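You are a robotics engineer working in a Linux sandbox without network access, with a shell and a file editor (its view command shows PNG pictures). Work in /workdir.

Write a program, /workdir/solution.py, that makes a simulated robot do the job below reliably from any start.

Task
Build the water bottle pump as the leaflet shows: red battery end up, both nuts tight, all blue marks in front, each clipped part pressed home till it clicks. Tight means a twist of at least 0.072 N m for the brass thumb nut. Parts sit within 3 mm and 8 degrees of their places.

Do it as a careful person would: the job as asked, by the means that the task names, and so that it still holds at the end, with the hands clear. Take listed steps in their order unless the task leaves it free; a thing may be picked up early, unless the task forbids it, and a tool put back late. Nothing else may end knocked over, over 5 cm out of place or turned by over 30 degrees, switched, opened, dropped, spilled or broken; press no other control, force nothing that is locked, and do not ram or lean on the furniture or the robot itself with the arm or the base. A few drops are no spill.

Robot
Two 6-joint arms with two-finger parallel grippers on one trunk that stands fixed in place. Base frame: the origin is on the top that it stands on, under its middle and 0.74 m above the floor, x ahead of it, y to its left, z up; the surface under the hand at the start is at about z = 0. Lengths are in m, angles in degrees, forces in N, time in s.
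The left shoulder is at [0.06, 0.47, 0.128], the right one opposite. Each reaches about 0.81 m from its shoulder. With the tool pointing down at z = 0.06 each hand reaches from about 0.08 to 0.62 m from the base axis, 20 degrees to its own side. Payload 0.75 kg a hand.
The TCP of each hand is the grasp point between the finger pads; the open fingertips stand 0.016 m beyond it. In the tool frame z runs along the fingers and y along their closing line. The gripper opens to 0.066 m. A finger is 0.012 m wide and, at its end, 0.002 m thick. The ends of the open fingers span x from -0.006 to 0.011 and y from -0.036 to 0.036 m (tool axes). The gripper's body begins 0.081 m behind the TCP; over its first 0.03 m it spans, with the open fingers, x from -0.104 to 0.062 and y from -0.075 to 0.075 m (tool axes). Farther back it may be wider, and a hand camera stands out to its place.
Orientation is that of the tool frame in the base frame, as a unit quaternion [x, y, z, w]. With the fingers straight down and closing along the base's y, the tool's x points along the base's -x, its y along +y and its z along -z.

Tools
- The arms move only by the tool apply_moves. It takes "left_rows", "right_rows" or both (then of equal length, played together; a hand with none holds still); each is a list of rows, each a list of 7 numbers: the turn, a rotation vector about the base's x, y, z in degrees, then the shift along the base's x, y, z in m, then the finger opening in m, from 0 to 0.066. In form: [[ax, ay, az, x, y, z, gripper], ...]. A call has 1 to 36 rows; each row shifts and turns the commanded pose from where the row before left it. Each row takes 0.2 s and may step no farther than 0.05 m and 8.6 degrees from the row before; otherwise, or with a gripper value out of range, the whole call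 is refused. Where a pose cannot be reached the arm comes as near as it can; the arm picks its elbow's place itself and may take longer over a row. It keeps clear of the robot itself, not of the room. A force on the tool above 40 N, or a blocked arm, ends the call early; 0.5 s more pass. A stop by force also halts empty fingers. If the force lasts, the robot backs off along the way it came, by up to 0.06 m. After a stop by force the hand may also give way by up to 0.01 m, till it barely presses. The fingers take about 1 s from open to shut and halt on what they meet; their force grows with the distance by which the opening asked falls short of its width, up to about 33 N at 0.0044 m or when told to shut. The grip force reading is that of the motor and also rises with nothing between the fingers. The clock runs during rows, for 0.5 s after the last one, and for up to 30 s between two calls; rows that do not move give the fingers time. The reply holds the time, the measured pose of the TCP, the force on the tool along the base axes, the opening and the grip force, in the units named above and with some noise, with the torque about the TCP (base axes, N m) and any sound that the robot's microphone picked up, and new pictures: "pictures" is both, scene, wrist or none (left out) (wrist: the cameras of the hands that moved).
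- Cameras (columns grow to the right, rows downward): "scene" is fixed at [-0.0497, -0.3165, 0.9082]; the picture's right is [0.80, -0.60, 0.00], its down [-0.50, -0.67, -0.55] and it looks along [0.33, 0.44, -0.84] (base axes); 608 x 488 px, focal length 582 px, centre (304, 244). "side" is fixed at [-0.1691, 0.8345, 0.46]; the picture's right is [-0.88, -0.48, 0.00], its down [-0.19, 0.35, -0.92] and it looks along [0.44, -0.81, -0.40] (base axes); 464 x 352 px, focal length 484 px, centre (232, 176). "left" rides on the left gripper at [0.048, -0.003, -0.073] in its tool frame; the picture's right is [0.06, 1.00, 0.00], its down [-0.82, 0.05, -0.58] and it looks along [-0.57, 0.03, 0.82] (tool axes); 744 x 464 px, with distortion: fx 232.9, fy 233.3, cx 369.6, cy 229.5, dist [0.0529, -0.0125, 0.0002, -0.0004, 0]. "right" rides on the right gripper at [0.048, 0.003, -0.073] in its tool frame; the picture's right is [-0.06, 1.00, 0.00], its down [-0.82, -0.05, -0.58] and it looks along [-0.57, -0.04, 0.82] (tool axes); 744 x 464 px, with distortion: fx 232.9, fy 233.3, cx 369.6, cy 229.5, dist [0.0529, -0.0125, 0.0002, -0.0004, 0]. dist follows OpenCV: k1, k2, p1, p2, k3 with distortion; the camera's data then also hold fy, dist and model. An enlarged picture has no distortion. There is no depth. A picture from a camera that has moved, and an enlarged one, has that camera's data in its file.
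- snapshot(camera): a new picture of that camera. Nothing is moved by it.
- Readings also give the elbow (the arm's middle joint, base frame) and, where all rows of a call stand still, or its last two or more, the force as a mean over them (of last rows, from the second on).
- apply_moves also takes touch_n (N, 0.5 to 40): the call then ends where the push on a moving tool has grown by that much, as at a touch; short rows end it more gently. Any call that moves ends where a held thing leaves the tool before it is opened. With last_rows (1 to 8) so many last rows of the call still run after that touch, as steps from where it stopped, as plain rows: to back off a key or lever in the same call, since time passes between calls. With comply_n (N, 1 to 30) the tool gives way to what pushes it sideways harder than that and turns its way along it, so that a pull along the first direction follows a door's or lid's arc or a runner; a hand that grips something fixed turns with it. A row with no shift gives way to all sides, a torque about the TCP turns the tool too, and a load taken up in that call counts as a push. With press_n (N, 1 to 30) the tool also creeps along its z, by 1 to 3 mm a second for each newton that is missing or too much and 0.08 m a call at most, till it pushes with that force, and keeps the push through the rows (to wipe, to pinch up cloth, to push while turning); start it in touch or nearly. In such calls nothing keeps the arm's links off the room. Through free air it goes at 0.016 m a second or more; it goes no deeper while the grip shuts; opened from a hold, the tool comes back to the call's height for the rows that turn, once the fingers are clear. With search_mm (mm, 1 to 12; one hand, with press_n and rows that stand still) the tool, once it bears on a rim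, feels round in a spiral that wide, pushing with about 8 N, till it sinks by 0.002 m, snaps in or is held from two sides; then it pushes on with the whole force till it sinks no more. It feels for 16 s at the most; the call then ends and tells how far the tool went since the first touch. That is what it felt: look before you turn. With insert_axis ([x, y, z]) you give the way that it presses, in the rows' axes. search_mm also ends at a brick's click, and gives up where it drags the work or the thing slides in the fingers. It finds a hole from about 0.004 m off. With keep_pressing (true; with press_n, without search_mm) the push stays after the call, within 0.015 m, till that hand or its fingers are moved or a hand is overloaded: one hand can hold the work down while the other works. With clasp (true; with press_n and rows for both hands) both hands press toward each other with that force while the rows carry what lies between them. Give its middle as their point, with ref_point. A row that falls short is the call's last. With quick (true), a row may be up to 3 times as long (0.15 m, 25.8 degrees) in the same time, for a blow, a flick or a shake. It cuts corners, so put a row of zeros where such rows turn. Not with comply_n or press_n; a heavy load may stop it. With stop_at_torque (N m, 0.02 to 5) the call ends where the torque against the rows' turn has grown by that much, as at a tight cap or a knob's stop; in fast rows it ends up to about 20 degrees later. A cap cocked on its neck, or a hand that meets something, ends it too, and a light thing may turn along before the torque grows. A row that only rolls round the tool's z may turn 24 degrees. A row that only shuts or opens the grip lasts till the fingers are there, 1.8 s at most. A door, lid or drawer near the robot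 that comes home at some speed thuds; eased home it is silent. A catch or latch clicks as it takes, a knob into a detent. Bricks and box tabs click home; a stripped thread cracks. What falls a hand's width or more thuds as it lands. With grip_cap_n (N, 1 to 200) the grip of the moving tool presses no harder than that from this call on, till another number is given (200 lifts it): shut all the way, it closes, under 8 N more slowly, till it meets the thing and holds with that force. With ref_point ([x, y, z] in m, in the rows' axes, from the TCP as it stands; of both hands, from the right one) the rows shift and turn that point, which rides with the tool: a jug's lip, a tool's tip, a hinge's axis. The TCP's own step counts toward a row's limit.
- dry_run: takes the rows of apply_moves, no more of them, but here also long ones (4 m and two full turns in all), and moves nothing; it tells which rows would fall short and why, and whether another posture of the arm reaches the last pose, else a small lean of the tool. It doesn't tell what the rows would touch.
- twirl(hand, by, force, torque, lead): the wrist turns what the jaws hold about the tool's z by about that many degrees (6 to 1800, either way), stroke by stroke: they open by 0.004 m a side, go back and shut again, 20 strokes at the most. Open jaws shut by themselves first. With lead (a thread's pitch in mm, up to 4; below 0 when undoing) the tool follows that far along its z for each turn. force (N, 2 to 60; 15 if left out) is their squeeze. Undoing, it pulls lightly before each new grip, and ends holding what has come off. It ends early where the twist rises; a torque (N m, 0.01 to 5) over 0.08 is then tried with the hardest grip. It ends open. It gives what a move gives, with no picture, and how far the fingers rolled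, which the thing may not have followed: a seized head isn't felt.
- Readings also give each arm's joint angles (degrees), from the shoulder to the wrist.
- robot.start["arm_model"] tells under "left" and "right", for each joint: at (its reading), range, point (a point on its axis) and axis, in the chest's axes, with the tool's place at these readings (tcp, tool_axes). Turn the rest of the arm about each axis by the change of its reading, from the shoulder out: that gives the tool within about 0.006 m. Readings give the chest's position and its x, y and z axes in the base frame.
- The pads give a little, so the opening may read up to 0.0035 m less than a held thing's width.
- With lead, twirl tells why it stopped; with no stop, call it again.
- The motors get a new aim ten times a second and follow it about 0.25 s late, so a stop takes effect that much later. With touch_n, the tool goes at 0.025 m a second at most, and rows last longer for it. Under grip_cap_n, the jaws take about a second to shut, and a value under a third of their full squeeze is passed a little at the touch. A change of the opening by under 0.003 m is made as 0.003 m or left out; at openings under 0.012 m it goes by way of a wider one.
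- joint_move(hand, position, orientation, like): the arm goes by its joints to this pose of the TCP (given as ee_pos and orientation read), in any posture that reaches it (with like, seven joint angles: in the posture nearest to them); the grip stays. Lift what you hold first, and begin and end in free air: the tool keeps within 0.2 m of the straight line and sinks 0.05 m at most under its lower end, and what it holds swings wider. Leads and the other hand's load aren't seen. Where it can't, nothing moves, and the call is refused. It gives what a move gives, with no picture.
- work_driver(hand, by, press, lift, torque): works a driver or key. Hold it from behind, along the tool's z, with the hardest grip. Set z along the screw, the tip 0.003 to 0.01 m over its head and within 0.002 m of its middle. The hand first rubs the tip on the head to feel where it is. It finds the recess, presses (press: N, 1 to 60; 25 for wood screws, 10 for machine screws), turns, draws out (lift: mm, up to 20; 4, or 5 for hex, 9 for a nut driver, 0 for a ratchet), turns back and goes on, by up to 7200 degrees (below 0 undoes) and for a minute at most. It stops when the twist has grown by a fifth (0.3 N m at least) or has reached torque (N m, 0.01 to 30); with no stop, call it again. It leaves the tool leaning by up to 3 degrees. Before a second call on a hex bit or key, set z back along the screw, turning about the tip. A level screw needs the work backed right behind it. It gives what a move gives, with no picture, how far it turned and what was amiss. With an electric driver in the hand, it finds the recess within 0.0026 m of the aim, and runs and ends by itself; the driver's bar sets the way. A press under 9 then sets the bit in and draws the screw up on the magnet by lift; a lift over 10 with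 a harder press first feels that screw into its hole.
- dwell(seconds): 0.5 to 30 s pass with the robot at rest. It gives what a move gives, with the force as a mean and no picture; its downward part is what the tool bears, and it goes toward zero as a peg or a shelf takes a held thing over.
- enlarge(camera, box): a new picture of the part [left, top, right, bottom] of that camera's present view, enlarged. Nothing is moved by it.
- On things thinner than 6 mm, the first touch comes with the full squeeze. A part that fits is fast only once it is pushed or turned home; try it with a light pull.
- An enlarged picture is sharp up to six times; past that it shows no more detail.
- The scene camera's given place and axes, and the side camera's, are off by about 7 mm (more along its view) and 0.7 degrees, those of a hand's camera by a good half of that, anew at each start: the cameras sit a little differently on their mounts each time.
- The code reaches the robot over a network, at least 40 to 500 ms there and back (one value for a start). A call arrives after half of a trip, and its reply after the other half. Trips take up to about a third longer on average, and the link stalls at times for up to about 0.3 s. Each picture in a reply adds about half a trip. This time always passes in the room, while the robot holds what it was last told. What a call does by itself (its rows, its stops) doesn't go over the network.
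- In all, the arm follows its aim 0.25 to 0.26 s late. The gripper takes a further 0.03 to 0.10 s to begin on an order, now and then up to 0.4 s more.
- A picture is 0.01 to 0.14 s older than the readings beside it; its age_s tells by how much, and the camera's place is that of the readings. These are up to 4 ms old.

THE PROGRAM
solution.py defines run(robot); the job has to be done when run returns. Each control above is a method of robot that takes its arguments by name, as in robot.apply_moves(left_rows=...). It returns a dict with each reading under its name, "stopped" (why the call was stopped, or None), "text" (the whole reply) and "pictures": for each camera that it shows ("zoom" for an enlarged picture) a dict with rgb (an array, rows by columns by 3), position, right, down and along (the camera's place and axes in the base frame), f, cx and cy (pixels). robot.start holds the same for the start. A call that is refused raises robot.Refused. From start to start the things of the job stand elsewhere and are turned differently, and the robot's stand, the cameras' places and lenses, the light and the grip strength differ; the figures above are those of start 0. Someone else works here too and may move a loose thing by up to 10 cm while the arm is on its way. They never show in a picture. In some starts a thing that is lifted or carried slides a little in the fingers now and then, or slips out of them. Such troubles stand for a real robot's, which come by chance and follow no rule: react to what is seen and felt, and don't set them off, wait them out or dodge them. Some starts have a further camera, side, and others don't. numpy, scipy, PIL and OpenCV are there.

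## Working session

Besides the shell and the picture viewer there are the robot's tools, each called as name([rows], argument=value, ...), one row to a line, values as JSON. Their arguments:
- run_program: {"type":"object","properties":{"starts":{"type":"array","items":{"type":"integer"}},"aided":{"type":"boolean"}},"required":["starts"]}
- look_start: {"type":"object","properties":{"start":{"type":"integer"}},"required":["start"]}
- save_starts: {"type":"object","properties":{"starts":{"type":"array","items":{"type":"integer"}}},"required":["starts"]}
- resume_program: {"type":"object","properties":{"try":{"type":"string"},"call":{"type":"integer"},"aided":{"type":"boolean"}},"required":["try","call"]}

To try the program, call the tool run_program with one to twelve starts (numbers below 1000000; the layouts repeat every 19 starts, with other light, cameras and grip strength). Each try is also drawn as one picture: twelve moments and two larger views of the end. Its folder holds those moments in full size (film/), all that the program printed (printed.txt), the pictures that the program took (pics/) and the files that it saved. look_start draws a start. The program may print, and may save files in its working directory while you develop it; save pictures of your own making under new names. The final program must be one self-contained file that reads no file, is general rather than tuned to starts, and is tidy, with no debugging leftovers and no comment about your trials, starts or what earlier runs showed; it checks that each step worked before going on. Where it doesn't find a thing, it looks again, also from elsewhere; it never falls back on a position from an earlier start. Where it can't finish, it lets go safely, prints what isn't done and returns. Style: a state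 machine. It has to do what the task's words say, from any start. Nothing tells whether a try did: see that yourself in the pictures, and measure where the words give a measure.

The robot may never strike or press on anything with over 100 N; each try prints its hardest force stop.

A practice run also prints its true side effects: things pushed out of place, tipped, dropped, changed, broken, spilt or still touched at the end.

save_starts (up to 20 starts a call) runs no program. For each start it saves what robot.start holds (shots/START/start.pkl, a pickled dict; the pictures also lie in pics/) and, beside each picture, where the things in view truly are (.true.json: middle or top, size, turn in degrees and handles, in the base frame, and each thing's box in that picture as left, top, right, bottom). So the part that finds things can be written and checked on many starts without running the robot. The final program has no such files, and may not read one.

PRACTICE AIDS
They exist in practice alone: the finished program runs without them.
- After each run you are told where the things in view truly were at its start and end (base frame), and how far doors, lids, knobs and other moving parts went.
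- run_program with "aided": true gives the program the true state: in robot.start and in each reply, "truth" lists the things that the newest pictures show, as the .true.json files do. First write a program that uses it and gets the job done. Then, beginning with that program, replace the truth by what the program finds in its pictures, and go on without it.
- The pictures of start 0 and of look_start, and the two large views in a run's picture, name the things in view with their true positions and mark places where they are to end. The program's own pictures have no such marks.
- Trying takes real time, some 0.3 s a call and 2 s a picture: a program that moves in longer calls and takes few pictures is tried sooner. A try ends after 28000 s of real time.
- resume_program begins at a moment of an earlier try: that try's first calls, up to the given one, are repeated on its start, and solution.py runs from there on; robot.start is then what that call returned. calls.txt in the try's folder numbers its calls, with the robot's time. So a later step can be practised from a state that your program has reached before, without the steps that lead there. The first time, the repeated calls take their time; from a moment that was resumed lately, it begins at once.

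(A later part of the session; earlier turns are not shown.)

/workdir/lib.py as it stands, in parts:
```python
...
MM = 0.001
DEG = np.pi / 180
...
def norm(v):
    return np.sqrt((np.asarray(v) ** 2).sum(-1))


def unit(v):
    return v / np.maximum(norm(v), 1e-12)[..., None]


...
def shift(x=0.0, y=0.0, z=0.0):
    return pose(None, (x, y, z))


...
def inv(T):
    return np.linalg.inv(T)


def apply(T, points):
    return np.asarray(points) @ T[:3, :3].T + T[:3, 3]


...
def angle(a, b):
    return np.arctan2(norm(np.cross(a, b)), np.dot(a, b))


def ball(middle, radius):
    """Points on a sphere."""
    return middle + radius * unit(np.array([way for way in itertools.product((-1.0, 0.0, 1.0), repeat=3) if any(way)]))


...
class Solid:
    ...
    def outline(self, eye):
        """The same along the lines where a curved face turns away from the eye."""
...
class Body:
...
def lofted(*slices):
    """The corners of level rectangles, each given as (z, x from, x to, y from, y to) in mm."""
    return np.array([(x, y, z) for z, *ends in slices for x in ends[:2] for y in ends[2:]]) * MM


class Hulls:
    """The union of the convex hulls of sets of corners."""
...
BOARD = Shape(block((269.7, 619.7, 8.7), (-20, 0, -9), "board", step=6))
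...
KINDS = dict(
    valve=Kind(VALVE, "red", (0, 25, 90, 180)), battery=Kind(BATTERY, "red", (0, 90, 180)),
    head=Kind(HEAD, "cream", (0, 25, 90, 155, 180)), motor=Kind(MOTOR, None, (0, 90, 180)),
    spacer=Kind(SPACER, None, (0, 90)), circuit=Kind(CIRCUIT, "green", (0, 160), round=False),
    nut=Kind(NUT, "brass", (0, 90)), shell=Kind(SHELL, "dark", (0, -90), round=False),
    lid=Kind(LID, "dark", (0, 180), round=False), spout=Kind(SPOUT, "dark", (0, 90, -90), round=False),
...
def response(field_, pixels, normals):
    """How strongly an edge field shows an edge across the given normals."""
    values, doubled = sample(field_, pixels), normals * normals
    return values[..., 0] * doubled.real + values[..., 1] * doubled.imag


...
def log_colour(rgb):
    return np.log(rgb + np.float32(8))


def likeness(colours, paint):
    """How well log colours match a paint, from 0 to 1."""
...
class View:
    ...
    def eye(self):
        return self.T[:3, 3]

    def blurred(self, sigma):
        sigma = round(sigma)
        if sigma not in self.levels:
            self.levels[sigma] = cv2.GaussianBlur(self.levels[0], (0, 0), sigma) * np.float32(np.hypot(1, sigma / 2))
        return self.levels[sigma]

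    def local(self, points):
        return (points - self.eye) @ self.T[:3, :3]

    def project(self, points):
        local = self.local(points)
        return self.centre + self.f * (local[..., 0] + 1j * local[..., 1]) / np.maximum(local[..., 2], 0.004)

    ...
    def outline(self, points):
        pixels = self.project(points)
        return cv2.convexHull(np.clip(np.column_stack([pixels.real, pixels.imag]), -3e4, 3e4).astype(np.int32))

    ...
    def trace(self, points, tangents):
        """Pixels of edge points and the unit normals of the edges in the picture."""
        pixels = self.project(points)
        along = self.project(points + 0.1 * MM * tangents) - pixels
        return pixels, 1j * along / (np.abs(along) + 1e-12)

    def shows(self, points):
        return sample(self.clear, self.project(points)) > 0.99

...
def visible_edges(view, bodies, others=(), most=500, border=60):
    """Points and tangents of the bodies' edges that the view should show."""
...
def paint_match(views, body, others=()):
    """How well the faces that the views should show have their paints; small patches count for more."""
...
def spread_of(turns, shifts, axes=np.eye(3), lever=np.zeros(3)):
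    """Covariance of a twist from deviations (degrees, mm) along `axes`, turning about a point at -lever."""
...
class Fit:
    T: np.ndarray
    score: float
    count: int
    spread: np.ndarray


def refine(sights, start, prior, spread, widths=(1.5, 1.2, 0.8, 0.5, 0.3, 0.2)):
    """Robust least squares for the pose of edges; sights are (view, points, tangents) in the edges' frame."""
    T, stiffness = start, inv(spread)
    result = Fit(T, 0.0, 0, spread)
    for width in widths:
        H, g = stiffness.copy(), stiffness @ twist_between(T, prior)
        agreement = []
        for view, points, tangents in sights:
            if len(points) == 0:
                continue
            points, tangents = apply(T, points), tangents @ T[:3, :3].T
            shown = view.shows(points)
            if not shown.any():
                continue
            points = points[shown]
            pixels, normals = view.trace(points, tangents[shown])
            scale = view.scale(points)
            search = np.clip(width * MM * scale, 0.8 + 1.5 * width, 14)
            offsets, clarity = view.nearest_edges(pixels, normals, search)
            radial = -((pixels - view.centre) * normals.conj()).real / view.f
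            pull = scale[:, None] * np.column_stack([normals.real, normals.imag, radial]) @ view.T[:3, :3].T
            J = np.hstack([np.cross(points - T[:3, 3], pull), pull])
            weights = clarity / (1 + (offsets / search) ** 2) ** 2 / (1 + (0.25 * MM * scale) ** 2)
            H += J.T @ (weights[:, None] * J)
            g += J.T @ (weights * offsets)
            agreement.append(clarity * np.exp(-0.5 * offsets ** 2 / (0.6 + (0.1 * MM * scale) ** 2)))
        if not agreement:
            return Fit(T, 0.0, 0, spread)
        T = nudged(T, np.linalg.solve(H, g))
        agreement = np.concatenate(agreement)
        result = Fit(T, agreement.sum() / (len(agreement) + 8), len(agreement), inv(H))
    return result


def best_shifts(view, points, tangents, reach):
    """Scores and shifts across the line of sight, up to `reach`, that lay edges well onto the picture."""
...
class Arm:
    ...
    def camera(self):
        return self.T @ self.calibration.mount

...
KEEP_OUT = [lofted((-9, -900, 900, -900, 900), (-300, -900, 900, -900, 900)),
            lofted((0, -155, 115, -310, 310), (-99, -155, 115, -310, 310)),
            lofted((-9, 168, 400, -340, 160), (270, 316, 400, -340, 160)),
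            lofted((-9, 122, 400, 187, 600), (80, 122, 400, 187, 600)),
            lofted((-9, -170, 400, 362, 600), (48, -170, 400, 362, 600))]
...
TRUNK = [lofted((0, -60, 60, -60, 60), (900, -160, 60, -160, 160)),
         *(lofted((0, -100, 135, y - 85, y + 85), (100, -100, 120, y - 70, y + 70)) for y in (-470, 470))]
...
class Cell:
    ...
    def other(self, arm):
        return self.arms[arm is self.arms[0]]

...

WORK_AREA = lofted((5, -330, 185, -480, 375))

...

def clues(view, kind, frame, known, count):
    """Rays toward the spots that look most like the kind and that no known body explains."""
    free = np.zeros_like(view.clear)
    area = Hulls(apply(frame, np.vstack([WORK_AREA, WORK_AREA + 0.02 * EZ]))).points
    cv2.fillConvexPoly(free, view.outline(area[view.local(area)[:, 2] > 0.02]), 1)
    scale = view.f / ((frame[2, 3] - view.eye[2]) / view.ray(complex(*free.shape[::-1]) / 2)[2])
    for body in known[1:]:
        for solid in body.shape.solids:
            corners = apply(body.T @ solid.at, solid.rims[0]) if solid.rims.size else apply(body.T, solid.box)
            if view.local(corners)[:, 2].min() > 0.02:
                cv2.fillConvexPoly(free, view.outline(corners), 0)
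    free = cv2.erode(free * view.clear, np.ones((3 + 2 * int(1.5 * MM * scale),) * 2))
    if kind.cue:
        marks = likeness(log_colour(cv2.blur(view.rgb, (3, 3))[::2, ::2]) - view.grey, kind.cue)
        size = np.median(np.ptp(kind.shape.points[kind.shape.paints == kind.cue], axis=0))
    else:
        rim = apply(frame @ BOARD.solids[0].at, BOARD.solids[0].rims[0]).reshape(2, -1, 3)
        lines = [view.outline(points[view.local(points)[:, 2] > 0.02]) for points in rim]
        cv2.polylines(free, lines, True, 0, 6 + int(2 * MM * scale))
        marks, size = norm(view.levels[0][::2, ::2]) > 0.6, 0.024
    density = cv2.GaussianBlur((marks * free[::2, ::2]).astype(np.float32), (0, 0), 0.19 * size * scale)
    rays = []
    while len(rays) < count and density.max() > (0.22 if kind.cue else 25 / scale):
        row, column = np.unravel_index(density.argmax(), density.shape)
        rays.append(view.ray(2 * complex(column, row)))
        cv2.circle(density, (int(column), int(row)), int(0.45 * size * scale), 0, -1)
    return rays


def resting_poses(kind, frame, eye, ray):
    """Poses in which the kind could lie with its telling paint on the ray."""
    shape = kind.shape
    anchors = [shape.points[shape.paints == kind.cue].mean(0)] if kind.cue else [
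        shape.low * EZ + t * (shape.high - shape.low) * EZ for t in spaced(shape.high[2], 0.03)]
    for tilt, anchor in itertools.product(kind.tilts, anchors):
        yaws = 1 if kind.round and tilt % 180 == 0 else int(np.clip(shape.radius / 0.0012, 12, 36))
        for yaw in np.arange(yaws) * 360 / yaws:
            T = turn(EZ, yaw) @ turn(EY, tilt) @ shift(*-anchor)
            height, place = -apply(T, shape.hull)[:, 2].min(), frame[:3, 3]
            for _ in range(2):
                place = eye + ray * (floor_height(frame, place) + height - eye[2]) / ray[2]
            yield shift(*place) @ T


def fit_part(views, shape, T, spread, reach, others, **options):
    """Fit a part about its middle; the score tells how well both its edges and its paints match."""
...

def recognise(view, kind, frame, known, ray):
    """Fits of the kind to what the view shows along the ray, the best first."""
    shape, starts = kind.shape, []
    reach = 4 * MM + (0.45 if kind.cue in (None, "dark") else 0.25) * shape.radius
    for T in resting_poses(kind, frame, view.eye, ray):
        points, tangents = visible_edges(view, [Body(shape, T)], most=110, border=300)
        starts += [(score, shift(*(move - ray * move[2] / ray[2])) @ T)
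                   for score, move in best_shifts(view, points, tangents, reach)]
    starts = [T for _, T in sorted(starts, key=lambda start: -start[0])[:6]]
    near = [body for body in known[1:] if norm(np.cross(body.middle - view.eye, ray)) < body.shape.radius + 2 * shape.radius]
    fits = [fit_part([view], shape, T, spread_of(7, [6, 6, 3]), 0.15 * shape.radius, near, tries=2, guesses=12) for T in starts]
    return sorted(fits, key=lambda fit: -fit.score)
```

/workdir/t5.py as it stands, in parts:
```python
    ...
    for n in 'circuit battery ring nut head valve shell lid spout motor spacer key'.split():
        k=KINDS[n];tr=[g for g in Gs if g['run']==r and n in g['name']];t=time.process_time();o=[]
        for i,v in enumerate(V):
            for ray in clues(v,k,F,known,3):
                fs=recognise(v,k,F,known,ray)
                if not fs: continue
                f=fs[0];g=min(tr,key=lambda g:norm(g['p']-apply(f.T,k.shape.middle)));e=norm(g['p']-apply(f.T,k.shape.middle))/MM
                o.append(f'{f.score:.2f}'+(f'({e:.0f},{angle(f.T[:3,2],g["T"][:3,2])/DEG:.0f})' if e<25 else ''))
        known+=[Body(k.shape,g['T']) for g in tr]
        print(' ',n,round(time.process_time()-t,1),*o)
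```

```bash
cd /workdir && python3 - <<'EOF'
s=open('src/d_vision.py').read()
s=s.replace('''        pixels = self.project(points)
        return cv2.convexHull(np.clip(np.column_stack([pixels.real, pixels.imag]), -3e4, 3e4).astype(np.int32))''','''        """The convex outline of those points that lie before the camera."""
        pixels = self.project(points[self.local(points)[:, 2] > 0.004])
        pixels = np.column_stack([pixels.real, pixels.imag]) if len(pixels) else [[-99, -99]]
        return cv2.convexHull(np.clip(pixels, -3e4, 3e4).astype(np.int32))''')
s=s.replace('''        agreement = []
''','''        agreement, shares = [], []
''').replace('''        if not agreement:
''','''            bins = (np.angle(normals ** 2) // (np.pi / 6)).astype(int) % 12
            shares.append(np.bincount(bins)[bins] ** -0.5)
            shares[-1] /= shares[-1].mean()
        if not agreement:
''').replace("(0.6 + (0.1 * MM * scale) ** 2)))","(0.6 + (slack * scale) ** 2)))").replace('''    result = Fit(T, 0.0, 0, spread)
''','''    result, slack = Fit(T, 0.0, 0, spread), (0.1 if len(sights) == 1 else 0.25) * MM
''').replace('''        agreement = np.concatenate(agreement)
''','''        agreement = np.concatenate(agreement) * np.concatenate(shares)
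''').replace("search = np.clip(width * MM * scale,","search = np.clip(max(width * MM, slack) * scale,")
open('src/d_vision.py','w').write(s)
s=open('src/g_find.py').read()
a=s.index("def clues(");b=s.index("def resting_poses")
s=s[:a]+'''def unexplained(view, frame, known):
    """A mask of the work area without the known bodies and the zones to keep out of, and its pixels per metre."""
    free = np.zeros_like(view.clear)
    cv2.fillConvexPoly(free, view.outline(apply(frame, WORK_AREA.points)), 1)
    covers = [apply(body.T @ solid.at, solid.rims[0]) if solid.rims.size else apply(body.T, solid.box)
              for body in known[1:] for solid in body.shape.solids]
    for points in covers + [apply(frame, zone.points) for zone in CLUTTER] + [zone.points for zone in STANDS]:
        cv2.fillConvexPoly(free, view.outline(points), 0)
    scale = view.f * view.ray(complex(*free.shape[::-1]) / 2)[2] / (frame[2, 3] - view.eye[2])
    return cv2.erode(free * view.clear, np.ones((3 + 2 * int(1.5 * MM * scale),) * 2)), scale


def clues(view, kind, frame, known, count):
    """Strengths of and rays toward the spots that look most like the kind."""
    free, scale = unexplained(view, frame, known)
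    if kind.cue:
        marks = likeness(log_colour(cv2.blur(view.rgb, (3, 3))[::2, ::2]) - view.grey, kind.cue)
        size = np.median(np.ptp(kind.shape.points[kind.shape.paints == kind.cue], axis=0))
    else:
        rims = apply(frame @ BOARD.solids[0].at, BOARD.solids[0].rims[0]).reshape(2, -1, 3)
        cv2.polylines(free, [view.outline(rim) for rim in rims], True, 0, 6 + int(2 * MM * scale))
        marks, size = norm(view.levels[0][::2, ::2]) > 0.6, 0.024
    density = cv2.GaussianBlur((marks * free[::2, ::2]).astype(np.float32), (0, 0), 0.19 * size * scale)
    found = []
    while len(found) < count and density.max() > (0.22 if kind.cue else 25 / scale):
        row, column = np.unravel_index(density.argmax(), density.shape)
        found.append((density.max(), view.ray(2 * complex(column, row))))
        cv2.circle(density, (int(column), int(row)), int(0.6 * size * scale), 0, -1)
    return found


'''+s[b:]
s=s.replace("WORK_AREA = lofted((5, -330, 185, -480, 375))","""WORK_AREA = Hulls(lofted((-9, -330, 185, -480, 375), (25, -330, 185, -480, 375)))
CLUTTER, STANDS = [Hulls(zone) for zone in KEEP_OUT[2:]], [Hulls(zone) for zone in TRUNK]""")
a=s.index("def recognise(")
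s=s[:a]+'''def ranged(views, shape, T, ray):
    """T moved along a ray to where the views agree with it best."""
    steps, scores = np.arange(-0.022, 0.012, 0.001), 0
    for view in views:
        points, tangents = visible_edges(view, [Body(shape, T)], most=110, border=300)
        if len(points):
            edges = view.blurred(0.5 * MM * view.scale(T[:3, 3]))
            scores += response(edges, *view.trace(points + steps[:, None, None] * ray, tangents)).mean(1)
    return shift(*steps[np.argmax(scores - 2 * np.abs(steps))] * ray) @ T


def recognise(views, kind, frame, known, ray):
    """The best fit of the kind to what the first view shows along the ray; the other views have to agree."""
    shape, view, starts = kind.shape, views[0], []
    reach = 4 * MM + (0.45 if kind.cue in (None, "dark") else 0.25) * shape.radius
    for T in resting_poses(kind, frame, view.eye, ray):
        points, tangents = visible_edges(view, [Body(shape, T)], most=110, border=300)
        if len(points) > 8:
            starts += [(score * len(points) ** 0.2, shift(*(move - ray * move[2] / ray[2])) @ T)
                       for score, move in best_shifts(view, points, tangents, reach)]
    starts = sorted(starts, key=lambda start: -start[0])[:16]
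    starts.sort(key=lambda start: -start[0] * (0.2 + paint_match([view], Body(shape, start[1]))))
    best = Fit(None, 0.0, 0, None)
    for _, T in starts[:6]:
        middle = apply(T, shape.middle)
        seconds = [other for other in views[1:] if other.shows(ball(middle, 0.4 * shape.radius)).all()][:2]
        near = [body for body in known[1:] if any(in_line(body, other.eye, middle, shape.radius) for other in (view, *seconds))]
        fit = fit_part([view], shape, T, spread_of(7, [6, 6, 4]), 0.15 * shape.radius, near, tries=2, guesses=12)
        if seconds and fit.score > 0.6 * best.score + 0.1:
            T = ranged(seconds, shape, fit.T, unit(middle - view.eye))
            fit = fit_part([view, *seconds], shape, T, spread_of(10, 6), 0, near)
        best = max(best, fit, key=lambda fit: fit.score * (fit.count / fit.views) ** 0.25)
    return best


def in_line(body, eye, target, radius):
    """Whether a body may hide some of a ball round the target."""
    ray = unit(target - eye)
    along = np.clip((body.middle - eye) @ ray, 0, norm(target - eye))
    return norm(body.middle - eye - along * ray) < body.shape.radius + radius


def candidates(views, kind, frame, known, most):
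    """Fits of the kind at the likeliest spots in the views, the best first."""
    spots = sorted(((strength, i, ray) for i, view in enumerate(views) for strength, ray in clues(view, kind, frame, known, 3)),
                   key=lambda spot: -spot[0])
    fits = []
    for _, i, ray in spots[:most]:
        view = views[i]
        fits.append(recognise([view, *views[:i], *views[i + 1:]], kind, frame, known, ray))
        if fits[-1].score > 0.62:
            break
    return sorted((fit for fit in fits if fit.score > 0.25), key=lambda fit: -fit.score)
'''
open('src/g_find.py','w').write(s)
s=open('src/d_vision.py').read()
s=s.replace('''    spread: np.ndarray

''','''    spread: np.ndarray
    views: int = 1

''').replace("len(agreement), inv(H))","len(agreement), inv(H), len(shares))")
open('src/d_vision.py','w').write(s)
s=open('t5.py').read()
a=s.index("        k=KINDS[n]")
s=s[:a]+'''      k=KINDS[n];tr=[g for g in Gs if g['run']==r and n in g['name']]
      for _ in tr:
        t=time.process_time();o=[];fs=candidates(V,k,F,known,8)
        for f in fs:
                g=min(tr,key=lambda g:norm(g['p']-apply(f.T,k.shape.middle)));e=norm(apply(g['T'],k.shape.middle)-apply(f.T,k.shape.middle))/MM
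                o.append(f'{f.score:.2f}/{f.views}'+(f'({e:.0f},{angle(f.T[:3,2],g["T"][:3,2])/DEG:.0f})' if e<25 else ''))
        if fs: known+=[Body(k.shape,fs[0].T)]
        print(' ',n,round(time.process_time()-t,1),*o,end=';')
    print()
'''
open('t5.py','w').write(s)
EOF
cat src/*.py > lib.py;export OMP_NUM_THREADS=1 OPENBLAS_NUM_THREADS=1; (python3 t5.py 13:0 13:2 13:6 > v/o1 &  python3 t5.py 13:11 13:15 13:13 > v/o2; wait); cat v/o1 v/o2
```

```text
13:0
  circuit 1.4 0.65/3(1,1);  battery 0.4;  ring 0.3 0.80/1(2,13);  nut 0.2 0.64/3(1,2);  nut 0.3 0.66/3(1,1) 0.61/3(1,2);  head 0.5 0.72/1(3,1);  valve 0.3 0.74/2(1,1);  shell 5.8 0.50/3(0,1) 0.42/2(1,179) 0.34/1 0.33/1;  lid 1.5 0.66/2(1,0);  spout 12.6 0.28/2;  motor 1.7 0.65/2(1,0) 0.59/1(3,0) 0.59/1(3,0) 0.28/1;  spacer 1.6 0.70/1(3,2) 0.39/1;  spacer 2.6 0.61/2(1,1) 0.39/1;  key 0.5 0.73/1(3,4) 0.32/1;
13:2
  circuit 3.9 0.51/2(1,1) 0.47/2(9,177);  battery 0.1;  ring 0.5 0.77/2(2,16);  nut 0.6 0.63/3(2,1) 0.61/3(1,3) 0.61/3(1,3) 0.59/3(1,3);  nut 0.4 0.61/3(1,3) 0.61/3(1,3) 0.61/3(1,2);  head 1.7 0.44/3(1,4) 0.44/3(1,1) 0.39/3(1,5);  valve 0.1;  shell 4.3 0.52/2(1,0) 0.52/2(1,180);  lid 5.7 0.56/2(1,0);  spout 12.0 0.37/1(4,12) 0.37/1(4,12);  motor 2.4 0.42/2(3,2) 0.39/2(2,2) 0.31/1 0.26/1;  spacer 1.0 0.64/1(1,1) 0.56/2(1,1);  spacer 2.7 0.56/2(1,1);  key 0.3 0.73/1(3,12);
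13:6
  circuit 3.1 0.60/2(1,1) 0.60/2(1,1);  battery 0.7 0.75/2(0,0);  ring 0.3 0.80/1(3,3);  nut 0.2 0.64/3(1,2);  nut 0.2 0.62/1(5,4);  head 0.4 0.78/1(2,14);  valve 0.3 0.72/2(0,1);  shell 4.9 0.44/1 0.27/2(7,0);  lid 1.5 0.63/2(1,0);  spout 11.7;  motor 2.6 0.50/2(2,1);  spacer 1.9 0.65/1(1,1) 0.42/2 0.40/2 0.40/2 0.39/2;  spacer 2.0 0.64/1(1,1) 0.42/2 0.40/2 0.40/2 0.39/2;  key 2.5 0.39/2 0.36/2 0.33/2 0.32/2 0.31/1 0.30/2;
13:11
  circuit 1.2 0.68/2(1,0);  battery 0.8 0.58/2(2,2);  ring 0.3 0.87/1(0,5);  nut 0.3 0.69/2(2,2) 0.60/3(1,2);  nut 0.3 0.62/3(1,3) 0.60/3(1,2);  head 0.5 0.64/2(2,0);  valve 0.2 0.78/1(1,2);  shell 2.2 0.67/2(4,2) 0.32/1;  lid 2.7 0.68/1(0,0);  spout 11.6 0.58/1(7,1);  motor 2.6 0.58/2(1,2) 0.46/1(2,0) 0.45/1(2,1) 0.27/1;  spacer 0.6 0.79/1(2,0);  spacer 0.7 0.73/1(1,0);  key 0.3 0.74/1(3,29);
13:15
  circuit 1.2 0.64/2(0,1);  battery 0.5 0.79/2(1,0);  ring 0.7 0.71/1(4,0) 0.58/2(1,34);  nut 0.5 0.66/3(0,1) 0.58/3(0,1) 0.57/3(0,3);  nut 0.3 0.64/3(0,2) 0.58/3(0,1);  head 0.5 0.67/2(1,1);  valve 0.1;  shell 1.5 0.70/1(1,0) 0.31/1;  lid 5.7 0.57/2(0,1) 0.57/2(0,1) 0.36/2(4,166);  spout 12.0 0.32/2 0.28/1;  motor 2.6 0.56/2(1,0) 0.55/2(1,0) 0.54/3(0,1) 0.28/1;  spacer 0.7 0.70/2(1,0);  spacer 0.6 0.75/1(8,12);  key 2.4 0.47/2(2,6) 0.47/2 0.44/1(8,73) 0.43/1(4,36) 0.26/1;
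13:13
  circuit 1.3 0.68/2(0,1);  battery 0.8 0.75/2(0,0);  ring 0.5 0.72/2(4,19);  nut 0.3 0.67/2(2,1) 0.57/2(0,1);  nut 0.2 0.57/2(0,1);  head 0.6 0.62/2(1,1);  valve 0.2 0.80/1(1,4);  shell 6.3 0.58/2(1,179) 0.30/1;  lid 6.1 0.61/2(0,0);  spout 12.2 0.25/1;  motor 2.8 0.58/3(1,0) 0.52/3(1,0) 0.52/2(1,1) 0.35/1 0.27/2 0.27/2;  spacer 1.4 0.67/2(0,0) 0.36/1 0.33/1 0.30/1;  spacer 1.3 0.65/1(2,0) 0.36/1 0.33/1 0.30/1;  key 0.3 0.75/1(4,27);
```

```bash
cd /workdir && ls && wc -l src/*.py devhead.py dev.py && cat mk.sh
```

```text
__pycache__
bundle.py
dev.py
devhead.py
exp
lib.py
mk.sh
mont.py
pics
runs
shots
solution.py
src
start0
t1.py
t2.py
t3.py
t4.py
t5.py
t6.py
t7.py
t8.py
t9.py
tru.py
v
  153 src/a_geom.py
  213 src/b_shapes.py
   44 src/c_parts.py
   18 src/c_tkinds.py
  278 src/d_vision.py
  240 src/e_arm.py
  171 src/f_cell.py
  123 src/g_find.py
   41 devhead.py
   87 dev.py
 1368 total
#!/bin/bash
# mk.sh exp/x.py : library + dev helpers + experiment
cd /workdir; cat src/*.py devhead.py "$@" > solution.py; python3 -m py_compile solution.py; cat src/*.py > lib.py
```

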